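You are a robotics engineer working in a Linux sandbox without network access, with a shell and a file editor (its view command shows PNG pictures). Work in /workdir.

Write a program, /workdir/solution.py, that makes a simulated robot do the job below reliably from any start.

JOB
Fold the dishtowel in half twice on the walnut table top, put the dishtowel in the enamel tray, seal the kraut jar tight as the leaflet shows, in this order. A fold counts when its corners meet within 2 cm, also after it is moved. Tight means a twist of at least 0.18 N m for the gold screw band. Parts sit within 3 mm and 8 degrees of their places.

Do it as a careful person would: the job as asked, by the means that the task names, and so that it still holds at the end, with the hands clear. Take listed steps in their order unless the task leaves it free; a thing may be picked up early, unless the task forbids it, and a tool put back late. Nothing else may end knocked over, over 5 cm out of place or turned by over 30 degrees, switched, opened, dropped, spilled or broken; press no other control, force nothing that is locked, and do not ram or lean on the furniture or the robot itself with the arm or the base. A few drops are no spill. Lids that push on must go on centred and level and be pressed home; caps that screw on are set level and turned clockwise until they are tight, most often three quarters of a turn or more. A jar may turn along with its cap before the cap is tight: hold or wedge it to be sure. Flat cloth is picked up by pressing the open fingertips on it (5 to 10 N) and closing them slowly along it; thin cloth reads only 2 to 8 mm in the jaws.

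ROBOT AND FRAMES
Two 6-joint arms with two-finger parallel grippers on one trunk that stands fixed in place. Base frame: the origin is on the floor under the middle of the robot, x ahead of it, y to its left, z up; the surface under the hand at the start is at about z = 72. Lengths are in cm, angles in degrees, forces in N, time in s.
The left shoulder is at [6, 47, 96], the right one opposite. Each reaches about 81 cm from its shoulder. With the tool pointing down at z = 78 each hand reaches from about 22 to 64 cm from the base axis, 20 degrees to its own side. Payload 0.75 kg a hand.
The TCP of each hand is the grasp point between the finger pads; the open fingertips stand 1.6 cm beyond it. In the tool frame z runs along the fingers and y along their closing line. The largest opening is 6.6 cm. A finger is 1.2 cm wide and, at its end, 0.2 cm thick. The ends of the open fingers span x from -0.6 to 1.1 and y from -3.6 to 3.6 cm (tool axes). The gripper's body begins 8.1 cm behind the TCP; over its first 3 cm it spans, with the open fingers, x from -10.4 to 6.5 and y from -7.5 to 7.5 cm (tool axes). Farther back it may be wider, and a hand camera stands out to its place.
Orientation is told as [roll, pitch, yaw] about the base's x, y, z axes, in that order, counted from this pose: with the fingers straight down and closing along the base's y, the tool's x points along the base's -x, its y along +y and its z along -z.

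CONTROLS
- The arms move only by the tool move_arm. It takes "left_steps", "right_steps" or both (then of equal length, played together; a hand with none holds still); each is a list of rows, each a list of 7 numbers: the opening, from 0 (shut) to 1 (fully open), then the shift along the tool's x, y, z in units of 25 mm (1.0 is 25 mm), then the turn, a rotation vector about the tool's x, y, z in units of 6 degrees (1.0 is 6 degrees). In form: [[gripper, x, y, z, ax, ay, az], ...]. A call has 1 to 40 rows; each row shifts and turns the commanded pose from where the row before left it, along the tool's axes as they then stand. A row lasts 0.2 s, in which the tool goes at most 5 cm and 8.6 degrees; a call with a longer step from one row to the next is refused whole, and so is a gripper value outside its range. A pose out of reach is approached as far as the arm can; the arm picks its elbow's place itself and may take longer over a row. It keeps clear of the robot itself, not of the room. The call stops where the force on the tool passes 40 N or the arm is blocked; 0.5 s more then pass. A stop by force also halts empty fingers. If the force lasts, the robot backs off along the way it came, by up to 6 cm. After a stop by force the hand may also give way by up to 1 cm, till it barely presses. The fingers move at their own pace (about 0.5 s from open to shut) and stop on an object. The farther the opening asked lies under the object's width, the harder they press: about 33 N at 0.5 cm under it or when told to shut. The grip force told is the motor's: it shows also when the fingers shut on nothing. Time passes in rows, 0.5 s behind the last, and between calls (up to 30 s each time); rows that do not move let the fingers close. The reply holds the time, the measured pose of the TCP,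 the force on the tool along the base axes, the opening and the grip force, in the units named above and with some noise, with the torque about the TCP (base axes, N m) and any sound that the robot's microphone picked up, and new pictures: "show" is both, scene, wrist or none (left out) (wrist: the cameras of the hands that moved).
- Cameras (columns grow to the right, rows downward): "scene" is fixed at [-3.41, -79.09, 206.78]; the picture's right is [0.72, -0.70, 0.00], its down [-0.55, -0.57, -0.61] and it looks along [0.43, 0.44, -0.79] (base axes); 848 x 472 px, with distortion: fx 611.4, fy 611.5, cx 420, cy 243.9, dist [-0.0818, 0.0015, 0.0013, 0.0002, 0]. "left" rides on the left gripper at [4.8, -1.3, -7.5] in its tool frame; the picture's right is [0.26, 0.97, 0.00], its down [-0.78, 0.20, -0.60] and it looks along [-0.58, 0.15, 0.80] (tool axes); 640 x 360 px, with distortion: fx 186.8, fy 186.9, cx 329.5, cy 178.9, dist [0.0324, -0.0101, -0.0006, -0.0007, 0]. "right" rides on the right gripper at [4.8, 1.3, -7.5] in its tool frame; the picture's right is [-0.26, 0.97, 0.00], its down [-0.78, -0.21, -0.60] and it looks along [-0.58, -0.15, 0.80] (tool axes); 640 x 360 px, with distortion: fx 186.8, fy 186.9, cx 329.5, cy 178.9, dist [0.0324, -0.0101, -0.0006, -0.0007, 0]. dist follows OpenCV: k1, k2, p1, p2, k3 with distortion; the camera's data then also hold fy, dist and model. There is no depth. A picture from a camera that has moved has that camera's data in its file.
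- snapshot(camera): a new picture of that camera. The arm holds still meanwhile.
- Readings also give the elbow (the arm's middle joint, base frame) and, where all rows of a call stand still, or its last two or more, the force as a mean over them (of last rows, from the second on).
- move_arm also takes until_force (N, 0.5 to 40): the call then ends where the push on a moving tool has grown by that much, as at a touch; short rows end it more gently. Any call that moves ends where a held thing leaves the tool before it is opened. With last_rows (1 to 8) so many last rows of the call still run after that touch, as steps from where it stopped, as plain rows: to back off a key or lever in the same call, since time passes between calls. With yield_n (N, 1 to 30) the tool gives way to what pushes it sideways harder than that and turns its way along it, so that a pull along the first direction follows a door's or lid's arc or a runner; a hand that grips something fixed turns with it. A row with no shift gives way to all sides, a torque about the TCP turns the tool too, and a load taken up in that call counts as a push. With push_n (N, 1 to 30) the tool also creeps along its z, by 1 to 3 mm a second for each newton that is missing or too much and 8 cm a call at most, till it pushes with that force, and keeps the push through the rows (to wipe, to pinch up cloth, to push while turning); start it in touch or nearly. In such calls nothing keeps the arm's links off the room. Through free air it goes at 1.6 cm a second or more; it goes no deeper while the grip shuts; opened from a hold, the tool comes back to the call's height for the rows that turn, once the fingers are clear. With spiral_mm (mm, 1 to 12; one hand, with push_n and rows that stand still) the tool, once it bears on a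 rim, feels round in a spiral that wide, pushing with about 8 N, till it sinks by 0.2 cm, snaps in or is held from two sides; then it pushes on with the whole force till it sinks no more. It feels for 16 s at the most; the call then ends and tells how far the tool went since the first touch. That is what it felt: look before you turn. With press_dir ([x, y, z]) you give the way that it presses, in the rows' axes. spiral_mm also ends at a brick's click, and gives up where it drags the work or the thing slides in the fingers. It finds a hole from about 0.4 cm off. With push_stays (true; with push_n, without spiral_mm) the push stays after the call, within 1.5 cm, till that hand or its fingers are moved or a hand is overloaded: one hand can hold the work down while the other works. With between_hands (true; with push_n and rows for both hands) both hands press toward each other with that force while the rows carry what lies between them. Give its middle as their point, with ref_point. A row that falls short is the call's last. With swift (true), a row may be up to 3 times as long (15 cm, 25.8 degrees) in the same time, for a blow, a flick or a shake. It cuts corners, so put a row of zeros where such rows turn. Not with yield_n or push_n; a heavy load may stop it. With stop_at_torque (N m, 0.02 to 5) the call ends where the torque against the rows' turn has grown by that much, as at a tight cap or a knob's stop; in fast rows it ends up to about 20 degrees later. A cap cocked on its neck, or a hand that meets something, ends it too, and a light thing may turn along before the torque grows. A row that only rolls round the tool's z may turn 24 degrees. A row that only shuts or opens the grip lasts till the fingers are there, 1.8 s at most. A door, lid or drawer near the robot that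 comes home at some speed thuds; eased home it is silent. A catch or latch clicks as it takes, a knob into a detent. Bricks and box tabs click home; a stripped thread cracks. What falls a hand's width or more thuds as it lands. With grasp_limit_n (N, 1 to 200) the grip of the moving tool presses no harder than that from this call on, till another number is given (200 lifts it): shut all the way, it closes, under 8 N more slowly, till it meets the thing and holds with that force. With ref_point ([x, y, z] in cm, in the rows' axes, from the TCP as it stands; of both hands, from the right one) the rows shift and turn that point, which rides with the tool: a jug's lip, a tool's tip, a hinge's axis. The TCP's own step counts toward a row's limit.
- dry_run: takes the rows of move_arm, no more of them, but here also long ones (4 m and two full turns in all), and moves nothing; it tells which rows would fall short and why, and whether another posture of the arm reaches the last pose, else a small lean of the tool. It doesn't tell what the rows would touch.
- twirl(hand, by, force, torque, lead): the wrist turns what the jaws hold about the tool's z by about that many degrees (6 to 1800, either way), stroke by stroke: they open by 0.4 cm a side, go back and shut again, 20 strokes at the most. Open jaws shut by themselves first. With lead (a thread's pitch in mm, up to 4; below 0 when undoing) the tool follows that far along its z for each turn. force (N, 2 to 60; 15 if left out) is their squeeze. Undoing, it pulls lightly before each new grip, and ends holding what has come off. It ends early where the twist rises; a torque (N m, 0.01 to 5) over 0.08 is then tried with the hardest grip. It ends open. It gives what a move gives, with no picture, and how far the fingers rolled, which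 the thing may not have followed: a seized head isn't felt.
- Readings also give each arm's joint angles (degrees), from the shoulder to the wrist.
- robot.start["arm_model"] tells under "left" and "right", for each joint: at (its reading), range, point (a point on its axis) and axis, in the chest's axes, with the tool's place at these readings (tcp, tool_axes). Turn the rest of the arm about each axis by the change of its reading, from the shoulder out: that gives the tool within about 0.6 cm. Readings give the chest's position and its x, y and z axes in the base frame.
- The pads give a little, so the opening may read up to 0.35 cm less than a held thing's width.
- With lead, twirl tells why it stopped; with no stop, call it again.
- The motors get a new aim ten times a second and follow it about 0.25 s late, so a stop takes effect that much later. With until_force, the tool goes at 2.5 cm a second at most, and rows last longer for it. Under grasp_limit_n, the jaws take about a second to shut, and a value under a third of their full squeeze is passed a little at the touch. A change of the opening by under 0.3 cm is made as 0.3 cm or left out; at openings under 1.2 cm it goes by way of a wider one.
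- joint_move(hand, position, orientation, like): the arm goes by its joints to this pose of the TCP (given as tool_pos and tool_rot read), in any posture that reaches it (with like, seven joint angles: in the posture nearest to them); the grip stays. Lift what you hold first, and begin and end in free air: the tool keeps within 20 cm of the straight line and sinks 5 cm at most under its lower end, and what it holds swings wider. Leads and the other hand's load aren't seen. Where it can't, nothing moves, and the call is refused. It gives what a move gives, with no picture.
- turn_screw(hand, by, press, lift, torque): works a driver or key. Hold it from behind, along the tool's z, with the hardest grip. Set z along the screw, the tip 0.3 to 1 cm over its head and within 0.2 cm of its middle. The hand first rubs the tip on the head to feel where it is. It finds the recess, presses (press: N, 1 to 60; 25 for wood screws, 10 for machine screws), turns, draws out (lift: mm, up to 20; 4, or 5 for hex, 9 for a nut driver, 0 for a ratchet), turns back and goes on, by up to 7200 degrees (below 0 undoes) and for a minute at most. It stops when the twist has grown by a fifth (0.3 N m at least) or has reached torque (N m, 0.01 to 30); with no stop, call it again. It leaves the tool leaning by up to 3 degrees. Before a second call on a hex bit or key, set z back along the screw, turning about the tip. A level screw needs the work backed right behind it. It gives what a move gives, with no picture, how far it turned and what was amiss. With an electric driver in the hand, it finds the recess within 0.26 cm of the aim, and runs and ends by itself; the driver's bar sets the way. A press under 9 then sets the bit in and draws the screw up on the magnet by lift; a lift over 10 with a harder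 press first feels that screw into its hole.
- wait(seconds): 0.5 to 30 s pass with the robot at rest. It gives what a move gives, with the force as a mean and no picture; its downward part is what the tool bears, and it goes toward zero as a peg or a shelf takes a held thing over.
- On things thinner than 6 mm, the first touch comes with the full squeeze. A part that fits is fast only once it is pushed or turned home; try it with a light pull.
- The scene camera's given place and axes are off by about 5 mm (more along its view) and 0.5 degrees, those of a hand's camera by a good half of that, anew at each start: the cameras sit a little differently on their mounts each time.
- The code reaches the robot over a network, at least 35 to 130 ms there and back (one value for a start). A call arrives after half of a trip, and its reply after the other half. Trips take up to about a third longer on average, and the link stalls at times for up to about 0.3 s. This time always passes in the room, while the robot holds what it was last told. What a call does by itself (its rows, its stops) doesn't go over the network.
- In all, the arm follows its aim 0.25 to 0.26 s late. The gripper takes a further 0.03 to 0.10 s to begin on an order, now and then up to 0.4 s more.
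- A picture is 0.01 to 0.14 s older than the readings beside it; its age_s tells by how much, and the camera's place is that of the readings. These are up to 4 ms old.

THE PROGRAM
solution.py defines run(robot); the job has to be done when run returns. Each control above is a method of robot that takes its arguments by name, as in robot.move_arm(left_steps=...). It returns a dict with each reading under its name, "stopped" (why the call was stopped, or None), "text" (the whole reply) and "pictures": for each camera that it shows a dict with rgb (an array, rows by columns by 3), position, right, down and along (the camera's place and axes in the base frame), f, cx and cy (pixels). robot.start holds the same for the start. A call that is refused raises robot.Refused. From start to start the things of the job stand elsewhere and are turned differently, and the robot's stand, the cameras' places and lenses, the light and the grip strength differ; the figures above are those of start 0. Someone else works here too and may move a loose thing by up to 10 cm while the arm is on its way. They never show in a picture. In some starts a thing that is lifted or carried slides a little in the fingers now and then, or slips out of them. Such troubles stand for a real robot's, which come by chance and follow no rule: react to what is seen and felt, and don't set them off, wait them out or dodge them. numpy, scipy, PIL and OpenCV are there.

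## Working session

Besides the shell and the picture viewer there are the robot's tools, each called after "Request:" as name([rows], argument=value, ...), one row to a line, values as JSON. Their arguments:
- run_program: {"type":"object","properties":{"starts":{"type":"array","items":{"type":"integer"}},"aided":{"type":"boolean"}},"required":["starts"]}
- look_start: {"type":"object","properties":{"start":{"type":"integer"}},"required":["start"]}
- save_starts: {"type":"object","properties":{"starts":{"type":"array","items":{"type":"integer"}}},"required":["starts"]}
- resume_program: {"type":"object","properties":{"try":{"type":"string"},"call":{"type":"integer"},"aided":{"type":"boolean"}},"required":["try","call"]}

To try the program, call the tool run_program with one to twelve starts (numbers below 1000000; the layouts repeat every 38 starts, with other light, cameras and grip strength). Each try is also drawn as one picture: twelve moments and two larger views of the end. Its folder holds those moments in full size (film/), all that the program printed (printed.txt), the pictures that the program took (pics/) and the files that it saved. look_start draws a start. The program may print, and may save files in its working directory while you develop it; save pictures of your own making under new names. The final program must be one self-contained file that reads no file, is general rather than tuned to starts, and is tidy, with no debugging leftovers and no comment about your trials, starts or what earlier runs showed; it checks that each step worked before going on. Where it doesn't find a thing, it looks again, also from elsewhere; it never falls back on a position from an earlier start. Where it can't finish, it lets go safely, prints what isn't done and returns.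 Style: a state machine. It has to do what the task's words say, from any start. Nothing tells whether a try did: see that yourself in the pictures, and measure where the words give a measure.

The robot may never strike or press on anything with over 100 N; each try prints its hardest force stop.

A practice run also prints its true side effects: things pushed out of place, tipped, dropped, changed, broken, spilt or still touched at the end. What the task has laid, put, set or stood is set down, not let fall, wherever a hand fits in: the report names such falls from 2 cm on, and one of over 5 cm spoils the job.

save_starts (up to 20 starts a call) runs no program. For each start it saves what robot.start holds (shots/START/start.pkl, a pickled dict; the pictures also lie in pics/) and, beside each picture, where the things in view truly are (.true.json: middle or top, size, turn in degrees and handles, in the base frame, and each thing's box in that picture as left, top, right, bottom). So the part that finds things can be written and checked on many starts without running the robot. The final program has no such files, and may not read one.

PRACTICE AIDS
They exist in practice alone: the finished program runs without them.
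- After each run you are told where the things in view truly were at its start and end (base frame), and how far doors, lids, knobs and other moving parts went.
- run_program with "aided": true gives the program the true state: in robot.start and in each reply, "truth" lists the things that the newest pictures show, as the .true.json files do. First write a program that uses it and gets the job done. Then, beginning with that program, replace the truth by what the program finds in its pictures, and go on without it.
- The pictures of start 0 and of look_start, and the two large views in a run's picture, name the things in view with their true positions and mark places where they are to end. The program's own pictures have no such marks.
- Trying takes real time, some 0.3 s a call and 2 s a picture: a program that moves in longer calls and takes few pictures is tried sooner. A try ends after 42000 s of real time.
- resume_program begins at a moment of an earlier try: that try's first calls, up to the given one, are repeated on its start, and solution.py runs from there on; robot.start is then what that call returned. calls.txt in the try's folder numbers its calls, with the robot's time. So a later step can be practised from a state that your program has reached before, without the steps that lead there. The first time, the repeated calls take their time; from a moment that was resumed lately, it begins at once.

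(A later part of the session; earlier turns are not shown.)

```bash
cd /workdir && ls -la src dev | head -80 && wc -l src/*.py && cat mk.sh
```

```text
dev:
total 248
drwxr-xr-x 3 agent agent  4096 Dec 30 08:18 .
drwxr-xr-x 9 agent agent  4096 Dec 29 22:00 ..
-rw-r--r-- 1 agent agent   737 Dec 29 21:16 a3.py
drwxr-xr-x 2 agent agent  4096 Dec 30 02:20 cal
-rw-r--r-- 1 agent agent  5032 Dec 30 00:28 cl.py
-rw-r--r-- 1 agent agent 11093 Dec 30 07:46 cl2.py
-rw-r--r-- 1 agent agent   993 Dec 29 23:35 cm.py
-rw-r--r-- 1 agent agent  1133 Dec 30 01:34 col.py
-rw-r--r-- 1 agent agent  3181 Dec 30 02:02 data.py
-rw-r--r-- 1 agent agent   706 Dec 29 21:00 e1.py
-rw-r--r-- 1 agent agent  1426 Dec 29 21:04 e2.py
-rw-r--r-- 1 agent agent  1181 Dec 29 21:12 e3.py
-rw-r--r-- 1 agent agent  1975 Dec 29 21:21 e4.py
-rw-r--r-- 1 agent agent  2464 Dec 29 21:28 e5.py
-rw-r--r-- 1 agent agent   781 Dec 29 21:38 e6.py
-rw-r--r-- 1 agent agent   958 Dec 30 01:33 fing.py
-rw-r--r-- 1 agent agent  1579 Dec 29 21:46 fr.py
-rw-r--r-- 1 agent agent  1048 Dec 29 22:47 fr2.py
-rw-r--r-- 1 agent agent   572 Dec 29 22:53 fr3.py
-rw-r--r-- 1 agent agent  5750 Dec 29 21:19 geo.py
-rw-r--r-- 1 agent agent  3502 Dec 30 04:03 harness.py
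-rw-r--r-- 1 agent agent  1030 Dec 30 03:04 j1.py
-rw-r--r-- 1 agent agent   759 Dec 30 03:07 j2.py
-rw-r--r-- 1 agent agent   533 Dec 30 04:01 k2.py
-rw-r--r-- 1 agent agent  1009 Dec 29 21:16 kin.py
-rw-r--r-- 1 agent agent  1434 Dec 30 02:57 kv.py
-rw-r--r-- 1 agent agent   978 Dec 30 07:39 lay.py
-rwxr-xr-x 1 agent agent   327 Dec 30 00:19 lg.sh
-rw-r--r-- 1 agent agent   824 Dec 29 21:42 loc0.py
-rw-r--r-- 1 agent agent  5151 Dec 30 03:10 mock.py
-rw-r--r-- 1 agent agent  2450 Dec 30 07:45 mockc.py
-rw-r--r-- 1 agent agent   863 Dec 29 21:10 mont.py
-rw-r--r-- 1 agent agent  1078 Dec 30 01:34 ortho.py
-rw-r--r-- 1 agent agent   620 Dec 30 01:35 ortho2.py
-rw-r--r-- 1 agent agent   607 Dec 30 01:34 ovl.py
-rw-r--r-- 1 agent agent  1086 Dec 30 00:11 pl.py
-rw-r--r-- 1 agent agent   381 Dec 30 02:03 recal.py
-rw-r--r-- 1 agent agent  2151 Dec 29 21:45 reg.py
-rw-r--r-- 1 agent agent  5923 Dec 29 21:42 sfm.py
-rwxr-xr-x 1 agent agent   271 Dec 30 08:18 sm.sh
-rw-r--r-- 1 agent agent   194 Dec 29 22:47 src.py
-rw-r--r-- 1 agent agent   807 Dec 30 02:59 t.py
-rw-r--r-- 1 agent agent  1041 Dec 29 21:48 tcal.py
-rw-r--r-- 1 agent agent  1831 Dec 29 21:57 tcal2.py
-rw-r--r-- 1 agent agent  2845 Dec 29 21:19 vis0.py
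-rw-r--r-- 1 agent agent   864 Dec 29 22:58 x1.py
-rw-r--r-- 1 agent agent   896 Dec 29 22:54 x2.py
-rw-r--r-- 1 agent agent  1560 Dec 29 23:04 x3.py
-rw-r--r-- 1 agent agent  1234 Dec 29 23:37 x4.py
-rw-r--r-- 1 agent agent  1525 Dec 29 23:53 x5.py
-rw-r--r-- 1 agent agent  2040 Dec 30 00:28 x6.py
-rw-r--r-- 1 agent agent  1213 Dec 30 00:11 x7.py
-rw-r--r-- 1 agent agent   744 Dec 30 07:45 x8.py
-rw-r--r-- 1 agent agent  3748 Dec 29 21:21 xlib.py
-rw-r--r-- 1 agent agent  1447 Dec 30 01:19 y1.py
-rw-r--r-- 1 agent agent  1866 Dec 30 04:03 z1.py

src:
total 100
drwxr-xr-x 2 agent agent  4096 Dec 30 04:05 .
drwxr-xr-x 9 agent agent  4096 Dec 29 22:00 ..
-rw-r--r-- 1 agent agent 13832 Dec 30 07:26 a_base.py
-rw-r--r-- 1 agent agent 14239 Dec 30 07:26 b_view.py
-rw-r--r-- 1 agent agent  5378 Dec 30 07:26 c_rig.py
-rw-r--r-- 1 agent agent 11693 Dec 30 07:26 d_body.py
-rw-r--r-- 1 agent agent  6709 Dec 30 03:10 e_scene.py
-rw-r--r-- 1 agent agent 15259 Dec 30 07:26 f_hand.py
-rw-r--r-- 1 agent agent 14455 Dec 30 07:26 g_seal.py
  312 src/a_base.py
  270 src/b_view.py
  110 src/c_rig.py
  212 src/d_body.py
  131 src/e_scene.py
  260 src/f_hand.py
  263 src/g_seal.py
 1558 total
#!/bin/sh
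# usage: mk.sh DEVFILE...
cd /workdir; (cat src/[a-y]_*.py; cat dev/harness.py; for f in "$@"; do cat dev/$f.py; done) > solution.py; python -c "import solution"
```

```bash
cd /workdir && cat dev/cl2.py dev/x8.py
```

```text
def corners(): return np.array(TAP.T['dishtowel']['own_corners'])
def hull4(): return np.array(TAP.T['dishtowel']['corners'])
def cl(tag,rig): log(tag,' '.join(f"{a.name[0]}{a.pose[0].round(1).tolist()} w{a.width}" for a in rig.arms),'|',corners().tolist(),TAP.T['dishtowel']['top_z'])
def spread():
    C=corners(); return np.round([norm(C[i]-C[j]) for i,j in((0,3),(1,2),(0,1),(3,2),(0,2),(1,3))],1)
def flat(v): return np.asarray(v,float)*[1,1,0]
def tip_pose(tip,axes): return tip+UP*max(0.6*axes[2,0],-1.1*axes[2,0])-FINGER*axes[:,2],axes
def body_clear(pose):
    pts=np.array([[6.5,1.5,-6],[6.5,-1.5,-6],[6.5,1.5,-9],[6.5,-1.5,-9]]+[[x,y,z] for x in(-2.6,2.6) for y in(-7.5,7.5) for z in(-8.1,-11)]+[[3,0,-20],[-3,0,-20]])@pose[1].T+pose[0]
    return np.all((pts[:,0]>18.5)|(pts[:,2]>85))
def can(a,pose): return body_clear(pose) and a.reaches(*pose)
def eased(a,tip,axes):
    for lean in sorted(range(-24,46,3),key=abs):
        pose=tip_pose(tip,turn(np.cross(unit(flat(tip-a.shoulder)),UP)*lean)@axes)
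        if a.reaches(*pose,3.5): return pose
    log('NO REACH',a.name,tip,a.joints_for(*tip_pose(tip,axes)).round()); return tip_pose(tip,axes)
def tilt_for(a,pts,hd,least=0):
    for t in range(least,44,3):
        if all(a.reaches(*tip_pose(p,tool_axes(hd,t))) for p in pts): return tool_axes(hd,t)
    raise Trouble(f'no reach {a.name} {pts[0]} {hd}')
def up(p,z): return at_height(p,TABLE+z)
def home(rig,arms,show=None):
    rig.move({a:[raised(a.goal,max(0,84-a.goal[0][2])),(np.array([34,22*np.sign(a.shoulder[1]),93.]),tool_axes(-40*np.sign(a.shoulder[1]),10),JAWS)] for a in arms},speed=18,**({'show':show} if show else {}))
def approach(rig,jobs,w,z=3.):
    side=lambda a:Y*np.sign(a.shoulder[1])*max(0,min(12,np.sign(a.shoulder[1])*(a.goal[0]-jobs[a][0])[1]-6))
    rig.move({a:[(*eased(a,up(p+side(a),min(max(a.goal[0][2]-74,z+3),12)),A),w),eased(a,up(p,z+3),A),tip_pose(up(p,z),A)] for a,(p,A) in jobs.items()},speed=16,still=1)
    rig.settle(list(jobs),.2,2)
def shut(rig,arms,w0,n=4):
    rig.grip(arms,*np.linspace(w0,0,n+1)[1:],0)
    if rig.stopped: rig.grip(arms,0,0)
def pinch(rig,jobs,w0=6.,F=10,base=.2,tries=2):
    way=lambda a,lift=0.,push=0.:(*tip_pose(up(jobs[a][0],base+lift),jobs[a][1]),None,-UP*push)
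    approach(rig,jobs,w0); todo=list(jobs)
    for k in range(tries):
        rig.move({a:[way(a),way(a,0,F+5*k)] for a in todo},speed=5,free=False,still=1,may_stop=True); shut(rig,todo,w0)
        rig.move({a:[way(a),way(a,1.2)] for a in todo},speed=6,free=False,still=1,may_stop=True)
        todo=[a for a in jobs if a.width<.1]
        if not todo: return
        log('missed',[a.name for a in todo]); rig.grip(todo,w0)
    raise Trouble('missed')
def clamp(rig,jobs,w0=6.,z=.75):
    approach(rig,jobs,w0,4.5)
    rig.move({a:[tip_pose(up(p,z),A)] for a,(p,A) in jobs.items()},speed=5,still=1); rig.settle(list(jobs),.15,2)
    rig.move({a:[a.goal] for a in jobs},show='both'); shut(rig,list(jobs),w0,3)
def plough(rig,a,p,d,A,inset=4.5,t=.3,F=9,gap=1.,n=7):
    w0=min(6.5,inset+gap)
    def way(w,z=0.,push=0.):
        th=np.degrees(np.arcsin(min(t/max(w,1e-3),np.sin(np.radians(22)))))
        mid=up(p,z)+d*(inset-w/2*np.cos(np.radians(th)))+UP*w/2*np.sin(np.radians(th))
        return (*tip_pose(mid,turn(np.cross(d,UP)*th)@A),w,-UP*push)
    approach(rig,{a:(p+d*(inset-w0/2),A)},w0); rig.move({a:[way(w0),way(w0,0,F)]},speed=4,free=False,still=1)
    ws=list(np.linspace(w0,0,n+1)[1:])
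    for k in range(3):
        rig.move({a:[way(w,0,F) for w in ws]},speed=4,free=False,still=3,may_stop=True)
        if not rig.stopped: break
        ws=[w for w in ws if w<a.width] or [0]
    rig.move({a:[way(0),way(0,1)]},speed=6,free=False,may_stop=True)
def tip(a): return a.goal[0]+FINGER*a.goal[1][:,2]-UP*max(0.6*a.goal[1][2,0],-1.1*a.goal[1][2,0])
def release(rig,arms,w=3.,h=8,show='both'):
    rig.grip(arms,w/2,w)
    rig.move({a:[raised(a.goal,1.5),raised(a.goal,4),(*eased(a,tip(a)+UP*h,a.goal[1]),JAWS)] for a in arms},speed=10,**({'show':show} if show else {}))
def hang_and_lay(rig,fins,flap,end,yaw=0,roll=15,taut=.4,last=.8,lead=7):
    """fins: arm -> height of the fin above the tips; flap: length from the fold line; end: where the line is laid"""
    L,R=rig.arms; P={a:flat(tip(a)) for a in fins}; A={a:a.goal[1] for a in fins}; mid=(P[L]+P[R])/2; fin=np.mean(list(fins.values())); h=flap+1-fin
    o={a:P[a]-mid+unit(P[a]-mid)*taut+UP*(fin-fins[a]) for a in fins}; dphi=wrap(90+yaw-bearing(P[L]-P[R])); d=-toward(yaw)
    at=lambda a,p,t,r=0:eased(a,p+turn(UP*dphi*t)@o[a],turn(np.cross(UP,d)*r)@turn(UP*dphi*t)@A[a])
    path=[up(end+d*x,z) for x,z in[(-h-lead,h+1.2),(-h-1,h-1.8),(-h+3,h-4.5),(-2,3),(0,last+max(0,max(fins.values())-fin))]]; top=up(mid,h+2)
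    rig.move({a:[at(a,up(mid,z),0) for z in(4,h/2,h-1)] for a in fins},speed=9,free=False)
    n=2+int(abs(dphi)/15)
    rig.move({a:[at(a,top+(path[0]+UP*.8-top)*t*t,min(1,1.2*t),roll*t) for t in np.arange(1,n+1)/n] for a in fins},speed=10,still=3,show='both',free=False); cl('high',rig)
    rig.move({a:[at(a,p,1,roll*r) for p,r in zip(path,(1,1,.8,.4,.3))] for a in fins},speed=8,show='scene',free=False); cl('laid',rig)
def first_fold(rig,kind,E,ex):
    L,R=rig.arms; C=corners(); c=flat(C.mean(0)); v=unit(flat(C[0]-C[1]+C[3]-C[2])); u=np.cross(v,UP)
    if kind=='A':
        jobs={a:(c+v*s*15.1,tilt_for(a,[up(c+v*s*15.1,0)],bearing(u)-90*s)) for a,s in((L,1),(R,-1))}; flap=14.9
    else:
        shift=np.array([min(0,max(E+13,41)-c[0]),np.clip(-4-c[1],-3,3),0])
        if shift[0]<-2:
            jobs={a:(p:=c+v*s*13-u*10.5,tilt_for(a,[up(p,0),up(p+shift,0)],-90*s,6)) for a,s in((L,1),(R,-1))}; approach(rig,jobs,1.5,2)
            rig.move({a:[tip_pose(up(p,.2),A),(*tip_pose(up(p,.2),A),None,-UP*4),(*tip_pose(up(p+shift,.2),A),None,-UP*4),tip_pose(up(p+shift,4),A)] for a,(p,A) in jobs.items()},speed=6,free=False,may_stop=True,show='scene'); cl('dragged',rig); home(rig,rig.arms)
            C=corners(); c=flat(C.mean(0)); v=unit(flat(C[0]-C[1]+C[3]-C[2]))
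        u=unit(flat(C[2]+C[3]-C[0]-C[1])); far,near=(L,R) if c[1]>0 else (R,L)
        jobs={far:(c+u*9.5,tilt_for(far,[up(c+u*9.5,0)],bearing(u))),near:(c-u*9.5,tilt_for(near,[up(c-u*9.5,0)],bearing(u),15))}; flap=20.1
    log('jobs',[(a.name,p,angle(A[:,2],-UP).round()) for a,(p,A) in jobs.items()])
    pinch(rig,jobs); hang_and_lay(rig,{a:3 for a in jobs},flap,np.array([ex,np.clip(-3,c[1]-(2 if kind=='A' else 5),c[1]+(3 if kind=='A' else 5)),0]),lead=7 if kind=='A' else 5)
    release(rig,rig.arms); cl('end1',rig); log(spread())
def strip():
    """open corners left/right (mean of the layers), crease ends left/right"""
    C=corners(); C=C[np.argsort(-C[:,1])]; H=hull4(); H=H[np.argsort(H[:,0])[:2]]; H=H[np.argsort(-H[:,1])]
    return flat(C[:2].mean(0)),flat(C[2:].mean(0)),flat(H[0]),flat(H[1])
def spans(kind):
    C=corners(); pr=((0,1),(3,2)) if kind=='A' else ((0,3),(1,2)); l,r,a,b=strip(); log('spans',[norm(C[i]-C[j]).round(1) for i,j in pr],norm(a-b).round(1),spread()[:4],hull4().tolist())
def second_fold(rig,kind,how,D,ex):
    L,R=rig.arms; W,half=(14.9,20.1) if kind=='A' else (20.1,14.9); l,r,_,_=strip(); v=unit(l-r); u=np.cross(v,UP); hd=bearing(u); edge=(l+r)/2; crease=edge-u*(W-.9); spans(kind)
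    far,near=(L,R) if edge[1]>0 else (R,L); side=lambda a:np.sign(a.shoulder[1]); fins={}
    def pull(a,D,z):
        p=tip(a); rig.move({a:[eased(a,up(p-u*D*t,1.2+(z-1.2)*min(1,1.5*t)),a.goal[1]) for t in(.33,.66,1)]},speed=5,free=False,show='both'); cl('pulled',rig); spans(kind)
    def drop(a):
        rig.move({a:[(at_height(a.goal[0],TABLE+FINGER+2),a.goal[1])]},speed=5,free=False); release(rig,[a],4,7); cl('dropped',rig); spans(kind)
    home(rig,[near] if how=='c' else [far])
    if how=='a':
        p=crease+u*1.0; pinch(rig,{near:(p,tilt_for(near,[up(p,0)],hd,28 if kind=='A' else 21))},4.5,11,.4); pull(near,D,2.6); fins[near]=2.2
    if how=='c':
        plough(rig,far,edge,-u,tilt_for(far,[up(edge,0)],hd-90*side(far),18)); pull(far,-2,4.5); drop(far); home(rig,[far])
    if how in 'bc':
        p=crease+u*1.2; pinch(rig,{near:(p,tilt_for(near,[up(p,0)],hd-90*side(near),6))},4.5,4,.3); pull(near,D if how=='b' else 1,5); drop(near)
    l,r,a,b=strip(); edge=(l+r)/2; mid=(a+b)/2; u=unit(edge-mid); hd=bearing(u); fins[far]=max(half-norm(l-r)/2,1.5); jobs={}
    if how=='a': p=flat(tip(near)); u=unit(edge-p); hd=bearing(u)
    else:
        p=(crease-u*(D if how=='b' else 1)); p=mid+u*((p-mid)@u+2); jobs[near]=p,tilt_for(near,[up(p,0)],hd,30 if kind=='A' else 21); fins[near]=max(half-norm(a-b)/2,1.5)
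    q=p+u*(11.2 if kind=='A' else 15.5); jobs[far]=q,tilt_for(far,[up(q,0)],hd); log('clamp',p,q,fins.values())
    clamp(rig,jobs); cl('clamped',rig); spans(kind)
    hang_and_lay(rig,fins,half,np.array([ex,-2.,0]),taut=.3,last=1.2,lead=6)
    release(rig,rig.arms,3.5); cl('end2',rig); log(spread(),hull4().tolist())
def closeups(rig,h,a):
    c=corners().mean(0); out=bearing(c-hull4().mean(0))
    for dist,steep,hd in((15,10,out+180),(14,55,out+180),(14,55,out+120),(14,55,out+240)):
        try: h.look_at(a,c,dist,steep,hd)
        except Trouble as e: log(e)
def transfer(rig,h,how):
    R=rig.right; H=hull4(); c=flat(corners().mean(0)); k=norm(flat(H)-c).argmax(); tray=h.scene.boxes['tray']; t=flat(tray.middle); ax=tray.axes[:,0]
    o=flat(H[k]); nb=flat(H[(k+1)%4]),flat(H[(k-1)%4]); short,long=sorted(nb,key=lambda p:norm(p-o))
    if how=='mid':
        m=(o+short)/2; d=unit(o-long); p=m-d*1.8; hd=bearing(d)+90; hd+=180*(abs(wrap(hd-60))>90); A=tilt_for(R,[up(p,0)],hd,3)
        pinch(rig,{R:(p,A)},6.4,6,.3); cl('taken',rig); hh=18.; dphi=wrap(bearing(-ax)-bearing(d)); B=turn(UP*dphi)@A; end=t-ax*8
        path=[up(end+ax*x,z) for x,z in[(hh+5,hh+3.5),(hh,hh),(hh-4,hh-3.5),(2,4),(0,2)]]
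        rig.move({R:[eased(R,up(p-d*x,z),A) for x,z in((1,6),(6,14),(10,hh+4))]},speed=8,free=False,show='both',still=2); cl('up',rig); p=tip(R)
        rig.move({R:[eased(R,p+(path[0]-p)*s,turn(UP*dphi*s)@A) for s in(.25,.5,.75,1)]},speed=10,free=False,still=3,show='both'); cl('over',rig)
        rig.move({R:[eased(R,q,B) for q in path]},speed=8,free=False,show='both')
    else:
        d=unit(o-c); p=o-d*2.5; hd=bearing(d)+90; s=np.sign(np.cross(d,o-long)[2]); sense=min((1,-1),key=lambda g:abs(wrap(bearing(turn(UP*-s*37)@ax*g)+90)))
        e=turn(UP*-s*37)@ax*sense; end=t+e*10; dphi=wrap(bearing(e)-bearing(d))%360 if abs(wrap(bearing(e)-bearing(d)))>100 else wrap(bearing(e)-bearing(d))
        hd=min((hd,hd+180),key=lambda x:abs(wrap(x+dphi/2-30))); A=tilt_for(R,[up(p,0)],hd); pinch(rig,{R:(p,A)},6.,6,.3); cl('taken',rig)
        pre=end-e*30; way=[(p+(pre-p)*s,min(s*1.3,1),4) for s in(.25,.5,.75,1)]+[(end-e*x,1,z) for x,z in((24,5.5),(12,6),(3,4),(0,2))]; log('drag',d,e,dphi,pre,end)
        rig.move({R:[eased(R,up(q,z),turn(UP*dphi*s)@A) for q,s,z in way[:4]]},speed=8,free=False,show='both'); cl('pre',rig)
        rig.move({R:[eased(R,up(q,z),turn(UP*dphi*s)@A) for q,s,z in way[4:]]},speed=8,free=False,show='both')
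    release(rig,[R],4,12); cl('end3',rig); log(spread(),hull4().tolist())
PLAN={3:('A','a',5,'mid'),13:('A','a',7,'corner'),4:('A','b',4,'corner'),6:('A','b',6,'mid'),5:('A','c',0,'mid'),14:('A','c',0,'corner'),
      0:('B','a',5,'corner'),7:('B','a',7,'mid'),8:('B','b',6,'mid'),11:('B','b',8,'corner'),2:('B','c',0,'corner'),10:('B','c',0,'mid')}
def experiment(tap):
    rig=new_rig(tap); scene,_=cached_calibration(rig); h=Handler(rig,scene); L,R=rig.arms; rig.call('snapshot',camera='scene')
    kind,how,D,tr=PLAN[START]; E=tap.T[NAMES['table']]['top'][0]-34.5; log(PLAN[START],E)
    first_fold(rig,kind,E,max(29.5,E+2)+D)
    second_fold(rig,kind,how,D,max(29.5,E+3))
    home(rig,rig.arms); closeups(rig,h,R if corners()[:,1].mean()<0 else L); home(rig,rig.arms)
    transfer(rig,h,tr); home(rig,[R],'both')
```

```bash
cd /workdir && cat src/a_base.py src/c_rig.py
```

```text
"""Fold a dishtowel twice, lay it in the tray, and seal the kraut jar with its airlock lid.

Lengths are in cm and angles in degrees. A pose is a pair (position, axes as columns).
"""
import functools
import itertools

import cv2
import numpy as np
from scipy import ndimage, optimize, sparse

X, Y, UP = np.eye(3)
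TABLE = 72.0
FINGER = 1.6        # from the TCP to the fingertips
JAWS = 6.6          # largest opening
JOINTS = [0, 1, 3, 4, 5, 6]
POINTING_DOWN = np.diag([-1.0, 1.0, -1.0])
FINGER_SECTIONS = np.array([        # corners of a finger's cross sections, from its inner face
    [[-half, 0, z], [half, 0, z], [half, thick, z], [-half, thick, z]]
    for z, half, thick in ((1.6, 0.62, 0.25), (0, 0.9, 0.8), (-2.8, 1.5, 2.2), (-3.8, 2.2, 4.0), (-8, 2.4, 4.3))])


class Trouble(Exception):
    """A step did not work."""


# ---------------------------------------------------------------- geometry

def norm(v):
    return np.linalg.norm(v, axis=-1)


def unit(v):
    v = np.asarray(v, float)
    return v / np.maximum(norm(v), 1e-12)[..., None]


def turn(vector):
    """Rotation matrix of a rotation vector."""
    return cv2.Rodrigues(np.radians(np.asarray(vector, float)))[0]


def turn_of(matrix):
    """Rotation vector of a rotation matrix."""
    half = (matrix - matrix.T)[[2, 0, 1], [1, 2, 0]] / 2
    cosine = (np.trace(matrix) - 1) / 2
    if cosine < -0.99:
        return np.degrees(cv2.Rodrigues(np.ascontiguousarray(matrix))[0].ravel())
    return unit(half) * np.degrees(np.arctan2(norm(half), cosine))


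def angle(a, b):
    return np.degrees(np.arccos(np.clip(np.sum(unit(a) * unit(b), -1), -1, 1)))


def swing(a, b):
    """The smallest rotation that takes direction a to direction b."""
    return turn(unit(np.cross(a, b) + 1e-9 * Y) * angle(a, b))


def bearing(v):
    return np.degrees(np.arctan2(v[1], v[0]))


def toward(heading):
    return turn(UP * heading) @ X


def wrap(degrees, period=360):
    return (degrees + period / 2) % period - period / 2


def at_height(point, z):
    return np.array([point[0], point[1], z], float)


def tool_axes(heading, tilt=0.0, roll=0.0):
    """Fingers down with the camera behind them, then tipped forward along the heading."""
    return turn(UP * heading) @ turn(-Y * tilt) @ turn(X * roll) @ POINTING_DOWN


def grid(low, high, step, z):
    """Points over a rectangle of the plane at height z, x along the rows and y along the columns."""
    xs, ys = (np.arange(low[k], high[k], step) for k in (0, 1))
    return np.stack(np.meshgrid(xs, ys, [z], indexing="ij"), -1)[:, :, 0]


def box_distance(beyond):
    """Signed distance from a box, given how far points lie beyond its faces."""
    return norm(np.maximum(beyond, 0)) + np.minimum(beyond.max(-1), 0)


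def raised(pose, height):
    return pose[0] + UP * height, pose[1]


def cross_matrix(v):
    return np.cross(np.eye(3), v[..., None, :])


# ---------------------------------------------------------------- arms

class Arm:
    """Kinematics of one arm, with its calibration and an estimate of its joints' friction.

    A joint moves only once its command leads it by more than its friction holds. The lead
    needed is the middle of that dead band plus or minus its half width; both are tracked.
    """

    STIFFNESS = np.array([300.0, 300, 300, 60, 60, 60])     # N cm per degree
    HALF_BAND = np.array([0.16, 0.0, 0.45, 0.18, 0.25, 0.16])
    FINE_GAIN = np.array([4.0, 22, 6, 2, 2.5, 1.5])         # lead per degree still to go

    def __init__(self, name, reading):
        self.name = name
        model = reading["arm_model"][name]
        chest = np.round(reading["chest position"], 1)
        self.home = np.array(model["at"])[JOINTS]
        self.limits = np.array(model["range"])[JOINTS]
        self.pivots = np.array(model["point"])[JOINTS] + chest
        self.hinges = unit(np.array(model["axis"])[JOINTS])
        self.tool = np.array(model["tcp"]) + chest, turn(turn_of(np.array(model["tool_axes"]).T))
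        self.shoulder = self.pivots[1]
        self.hand = np.sign(self.hinges[0, 2])          # the arms are mirror images
        self.wrist_length = norm(self.tool[0] - self.pivots[4])
        self.span = norm(self.pivots[2] - self.shoulder) + norm(self.pivots[4] - self.pivots[2])
        self.offsets, self.sag, self.white = np.zeros(6), np.zeros(6), np.ones(3)
        self.band = np.zeros((6, 2))
        self.band_doubt = np.tile(np.diag([0.5, 0.04]) ** 2, (6, 1, 1))
        self.read(reading)
        self.opening = self.width
        self.forget_command()
        camera = reading["pictures"][name]
        position, axes = self.command
        self.mount = (axes.T @ (camera["position"] - position), axes.T @ camera_axes(camera))

    def forward(self, q):
        """Tool pose and Jacobian (per degree) for joint angles q."""
        axes, shift, hinges, pivots = np.eye(3), np.zeros(3), [], []
        for hinge, pivot, change in zip(self.hinges, self.pivots, q - self.home):
            hinges.append(axes @ hinge)
            pivots.append(axes @ pivot + shift)
            step = turn(hinge * change)
            shift = shift + axes @ (pivot - step @ pivot)
            axes = axes @ step
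        position, hinges = axes @ self.tool[0] + shift, np.array(hinges)
        levers = np.radians(np.cross(hinges, position - np.array(pivots)))
        return position, axes @ self.tool[1], np.vstack([levers.T, hinges.T])

    def inverse(self, position, axes, q):
        for _ in range(60):
            p, r, jacobian = self.forward(q)
            error = np.r_[position - p, turn_of(axes @ r.T)]
            if np.abs(error).max() < 1e-3:
                break
            step = np.linalg.solve(jacobian.T @ jacobian + 1e-5 * np.eye(6), jacobian.T @ error)
            q = q + step * min(1, 15 / np.abs(step).max())
        return q

    def levers(self, q):
        """Lever of the hand's weight about each joint."""
        _, axes, jacobian = self.forward(q)
        return -np.degrees(jacobian[2]) + np.cross(jacobian[3:].T, 11 * axes[:, 2])[:, 2]

    def true_pose(self, q):
        return self.forward(q + self.offsets + self.sag * self.levers(q))[:2]

    def joints_for(self, position, axes, near=None):
        """Joint readings at which the tool truly has this pose."""
        if near is None:
            near = np.array([0.0, 15, 90, 0, 70, 0])
            near[0] = self.hand * bearing(position - self.wrist_length * axes[:, 2] - self.shoulder)
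            upright = swing(axes[:, 2], -UP) @ axes
            near[5] = wrap(near[0] - self.hand * bearing(-upright[:, 0]))
        q = self.inverse(position, axes, near + self.offsets) - self.offsets
        return q - self.sag * self.levers(q)

    def stretch(self, position, axes):
        """How much the arm lacks of being straight."""
        return self.span - norm(position - self.wrist_length * axes[:, 2] - self.shoulder)

    def reaches(self, position, axes, spare=2.5):
        if self.stretch(position, axes) < spare:
            return False
        q = self.joints_for(position, axes)
        return bool(np.all((q > self.limits[:, 0] + 4) & (q < self.limits[:, 1] - 4)) and abs(q[3]) < 110 and q[4] > 18
                    and norm(self.true_pose(q)[0] - position) < 0.1)

    @property
    def pose(self):
        return self.true_pose(self.q)

    def camera_pose(self, q):
        position, axes = self.true_pose(q)
        return position + axes @ self.mount[0], axes @ self.mount[1]

    def read(self, reading):
        """Take the joint angles, refined by the tool's pose, whose position has finer digits."""
        roll, pitch, yaw = reading[self.name + "_tool_rot"]
        q = np.array(reading[self.name + "_joint angles"])[JOINTS]
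        position, axes, jacobian = self.forward(q)
        error = np.r_[reading[self.name + "_tool_pos"] - position, turn_of(tool_axes(yaw, -pitch, roll) @ axes.T)]
        weighted = jacobian.T * [25, 25, 25, 1, 1, 1]
        self.q = q + np.linalg.solve(weighted @ jacobian + np.eye(6), weighted @ error)
        self.width = reading[self.name + "_gripper_width"]
        self.force = np.array(reading.get(self.name + "_mean force", reading[self.name + "_wrist_force"]))
        self.torque = np.array(reading[self.name + "_wrist_torque"])

    def forget_command(self):
        """The robot has made the measured pose its commanded one."""
        self.aim = self.q.copy()
        self.command = self.forward(self.aim)[:2]
        self.goal, self.push = self.pose, np.zeros(3)
        self.band[:, 0] = 0
        self.band_doubt[:, 0, :] = self.band_doubt[:, :, 0] = 0
        self.band_doubt[:, 0, 0] = 0.3 ** 2

    def dead_band(self, q):
        load = max(self.levers(q)[1], 10)
        middle = self.band[:, 0] + [0, 0.4 - 0.026 * load, 0.05, 0, -0.05, 0]
        half = self.band[:, 1] + self.HALF_BAND + [0, 0.026 * load, 0, 0, 0, 0]
        return middle, np.maximum(half, 0.03)

    def learn_friction(self, before):
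        """Kalman update of the dead bands after a move through free air."""
        middle, half = self.dead_band(self.q)
        travel = min(norm(self.q - before), 40)
        self.band_doubt += np.diag([0.04 + 0.008 * travel, 0.001 * travel]) ** 2
        for j in np.flatnonzero(np.abs(self.stroke) > 0.25):
            row = np.array([1, np.sign(self.stroke[j])])
            surprise = self.farthest[j] - self.q[j] - row[1] * half[j] - middle[j]
            gain = self.band_doubt[j] @ row / (row @ self.band_doubt[j] @ row + 0.08 ** 2)
            self.band[j] += gain * surprise
            self.band_doubt[j] -= np.outer(gain, row @ self.band_doubt[j])
        self.band[:, 0] += 0.5 * (np.abs(self.stroke) <= 0.25) * np.clip(self.wanted - self.q, -0.15, 0.15)

    def error(self):
        """How far the fingers are from their goal."""
        (p0, r0), (p1, r1) = self.pose, self.goal
        return norm(p1 - p0) + 2 * np.radians(norm(turn_of(r0.T @ r1)))

    def split_turn(self, pose):
        """The turn from the goal to a pose, as a swing and a spin that the wrist's range allows."""
        whole, spin = self.goal[1].T @ pose[1], 0.0
        if norm(turn_of(whole)) > (45 if abs(self.q[5]) < 125 else 8):
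            spin = self.hand * (self.joints_for(*pose)[5] - self.joints_for(*self.goal)[5])
        return turn_of(whole @ turn(-UP * spin)), spin

    def turn_to(self, pose):
        rest, spin = self.split_turn(pose)
        return norm(rest + UP * spin)

    def path(self, pose, count):
        """Poses on the straight way from the goal to a pose, which becomes the goal."""
        (p0, r0), (p1, r1) = self.goal, pose
        rest, spin = self.split_turn(pose)
        self.goal = np.array(p1, float), r1
        return [(p0 + (p1 - p0) * t, r0 @ turn(rest * t) @ turn(UP * spin * t))
                for t in np.arange(1, count + 1) / count]

    def row_toward(self, aim, opening):
        """The longest allowed row toward these joint angles."""
        self.aim = aim
        position, axes, _ = self.forward(aim)
        shift = self.command[1].T @ (position - self.command[0])
        spin = turn_of(self.command[1].T @ axes)
        share = 1 / max(1, norm(shift) / 4.9, norm(spin) / 8.5)
        self.arrived = share == 1
        self.command = self.command[0] + self.command[1] @ shift * share, self.command[1] @ turn(spin * share)
        return [float(np.clip(opening / JAWS, 0, 1)), *(shift * share / 2.5).tolist(), *(spin * share / 6).tolist()]

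    def rows(self, poses, openings, pushes):
        """Rows that lead each joint by its friction, and by what makes the tool push as asked."""
        rows, q = [], self.q
        self.wanted, self.stroke = self.q, np.zeros(6)
        for pose, opening, push in zip(poses, openings, pushes):
            q = self.joints_for(*pose, q)
            step = q - self.wanted
            self.stroke = np.where(step * self.stroke < -1e-4, 0, self.stroke) + step
            self.wanted = q
            middle, half = self.dead_band(q)
            lead = middle + half * np.tanh(self.FINE_GAIN * self.stroke / half)
            lead += np.degrees(self.forward(q)[2][:3].T @ push) / self.STIFFNESS
            rows.append(self.row_toward(q + lead, opening))
        while not self.arrived:
            rows.append(self.row_toward(self.aim, self.opening))
        self.farthest = self.aim
        return rows

    def stirring_rows(self, point, shift, radius, phase):
        """Rows that shift a point of the tool and swing it out and back in a level spiral.

        The motion comes mostly from the wrist, so that the big joints keep pressing down.
        """
        position, _, jacobian = self.forward(self.q)
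        ease = np.array([0.3, 0, 0.1, 1, 1, 0])
        motion = jacobian[:3] + np.radians(np.cross(jacobian[3:].T, point - position)).T
        joints = ease[:, None] * np.linalg.pinv(motion * ease)
        centre = self.aim + joints @ shift
        offsets = [radius * np.sin(np.pi * step / 18) ** 0.6 * toward(phase + 55 * step) for step in range(1, 18)]
        return [self.row_toward(centre + joints @ offset, self.opening) for offset in offsets + [np.zeros(3)]]

    def rolling_rows(self, degrees, pace):
        """Rows that turn the last joint alone, clockwise as seen from behind the hand."""
        count, spin = int(np.ceil(abs(degrees) / pace)), turn(UP * degrees)
        self.command, self.goal = (self.command[0], self.command[1] @ spin), (self.goal[0], self.goal[1] @ spin)
        self.aim = self.inverse(*self.command, self.aim + np.eye(6)[5] * self.hand * degrees)
        return [[float(self.opening / JAWS), 0, 0, 0, 0, 0, float(degrees / count / 6)]] * count

    def resting_row(self):
        """A row that takes the lead off the joints, which would else creep on."""
        return self.row_toward(self.wanted + self.dead_band(self.wanted)[0], self.opening)


# ---------------------------------------------------------------- moving

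class Rig:
    """The robot, moved in true poses."""

    def __init__(self, robot):
        self.robot = robot
        self.left, self.right = self.arms = [Arm(name, robot.start) for name in ("left", "right")]
        self.stopped = None

    def call(self, control, **arguments):
        reply = getattr(self.robot, control)(**arguments)
        if "left_tool_pos" in reply:
            for arm in self.arms:
                arm.read(reply)
        return reply

    def look(self, arm):
        return View(self.call("snapshot", camera=arm.name)["pictures"][arm.name], arm)

    def move(self, plans, speed=14.0, free=True, still=0, may_stop=False, **options):
        """Lead each arm in plans through its list of poses, all in step. Returns the reply.

        A pose may carry two more items: the opening to arrive with, and the force to push with.
        With free set the hands are taken to touch nothing, so that their lag tells of friction.
        """
        tracks = {arm: ([], [], []) for arm in plans}
        for stage in zip(*plans.values()):
            stage = [(way[:2], arm.opening if len(way) < 3 or way[2] is None else way[2], way[3] if len(way) > 3 else 0 * UP)
                     for arm, way in zip(plans, stage)]
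            count = int(np.ceil(max(max(norm(pose[0] - arm.goal[0]) / (0.2 * speed), norm(push - arm.push) / 4,
                                        arm.turn_to(pose) / min(6.5, 0.5 * speed + 1), 1)
                                    for arm, (pose, _, push) in zip(plans, stage))))
            for arm, (pose, opening, push) in zip(plans, stage):
                poses, openings, pushes = tracks[arm]
                poses.extend(arm.path(pose, count))
                openings.extend(np.linspace(arm.opening, opening, count + 1)[1:])
                pushes.extend(np.linspace(arm.push, push, count + 1)[1:])
                arm.opening, arm.push = opening, push
        before = {arm: arm.q for arm in plans}
        rows = {arm: arm.rows(*track) for arm, track in tracks.items()}
        total = max(map(len, rows.values())) + still
        for arm, listed in rows.items():
            listed.extend([[listed[-1][0]] + [0] * 6] * (total - len(listed)))
            if free and still:
                listed.append(arm.resting_row())
        total += bool(free and still)
        show = options.pop("show", None)
        for part in np.array_split(np.arange(total), -(-total // 40)):
            if show and part[-1] == total - 1:
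                options["show"] = show
            reply = self.play({arm: [listed[i] for i in part] for arm, listed in rows.items()}, **options)
            if self.stopped:
                break
        if free and not self.stopped:
            for arm in plans:
                arm.learn_friction(before[arm])
        if self.stopped and not may_stop:
            raise Trouble("a move was cut short: " + self.stopped)
        return reply

    def move_and_look(self, plans, **options):
        pictures = self.move(plans, still=1, show="wrist", **options)["pictures"]
        return [View(pictures[arm.name], arm) for arm in plans]

    def play(self, rows, **options):
        """Play ready-made rows for some arms."""
        reply = self.call("move_arm", **{arm.name + "_steps": listed for arm, listed in rows.items()}, **options)
        self.stopped = reply["stopped"] or next((key for key in reply if "out of reach" in key), None)
        if self.stopped:
            for arm in rows:
                arm.forget_command()
        return reply

    def grip(self, arms, *openings, **options):
        """Take the fingers through these openings while the hands stay as they are."""
        for arm in arms:
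            arm.opening = openings[-1]
        return self.play({arm: [[float(opening / JAWS)] + [0] * 6 for opening in openings] for arm in arms}, **options)

    def roll(self, arm, degrees, pace=20, **options):
        return self.play({arm: arm.rolling_rows(degrees, pace)}, **options)

    def settle(self, arms, within=0.05, tries=6):
        """Correct the hands until they are at their goals. Returns the largest error left."""
        for attempt in range(tries + 1):
            errors = [arm.error() for arm in arms]
            off = [arm for arm, error in zip(arms, errors) if error > within]
            if not off or attempt == tries:
                return max(errors)
            self.move({arm: [arm.goal] for arm in off}, still=1)


CALIBRATION_POSES = [       # of the left hand: x, y, z, heading, tilt, roll
    (33, 16, 98, -25, 15, 0), (38, 15, 91, -40, 15, 10), (46, 16, 89, -50, 5, -10), (48, 20, 90, -10, 5, -14),
    (42, 22, 95, 0, 25, 0), (32, 24, 91, 15, 10, 14), (29, 34, 97, 5, 28, 0), (32, 42, 90, -15, 5, -14),
    (38, 48, 96, -30, 25, 8), (48, 46, 90, -65, 8, 14), (52, 38, 92, -40, 15, -8), (46, 36, 102, -5, 25, 0),
    (44, 32, 90, 35, 5, 0), (38, 28, 100, -20, 5, 0),
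]


def survey(rig):
    """Take both hand cameras round the table and return their views."""
    views = []
    for x, y, z, heading, tilt, roll in CALIBRATION_POSES:
        views += rig.move_and_look({arm: [(np.array([x, side * y, z]), tool_axes(side * heading, tilt, side * roll), JAWS)]
                                    for arm, side in ((rig.left, 1), (rig.right, -1))})
    return views
```

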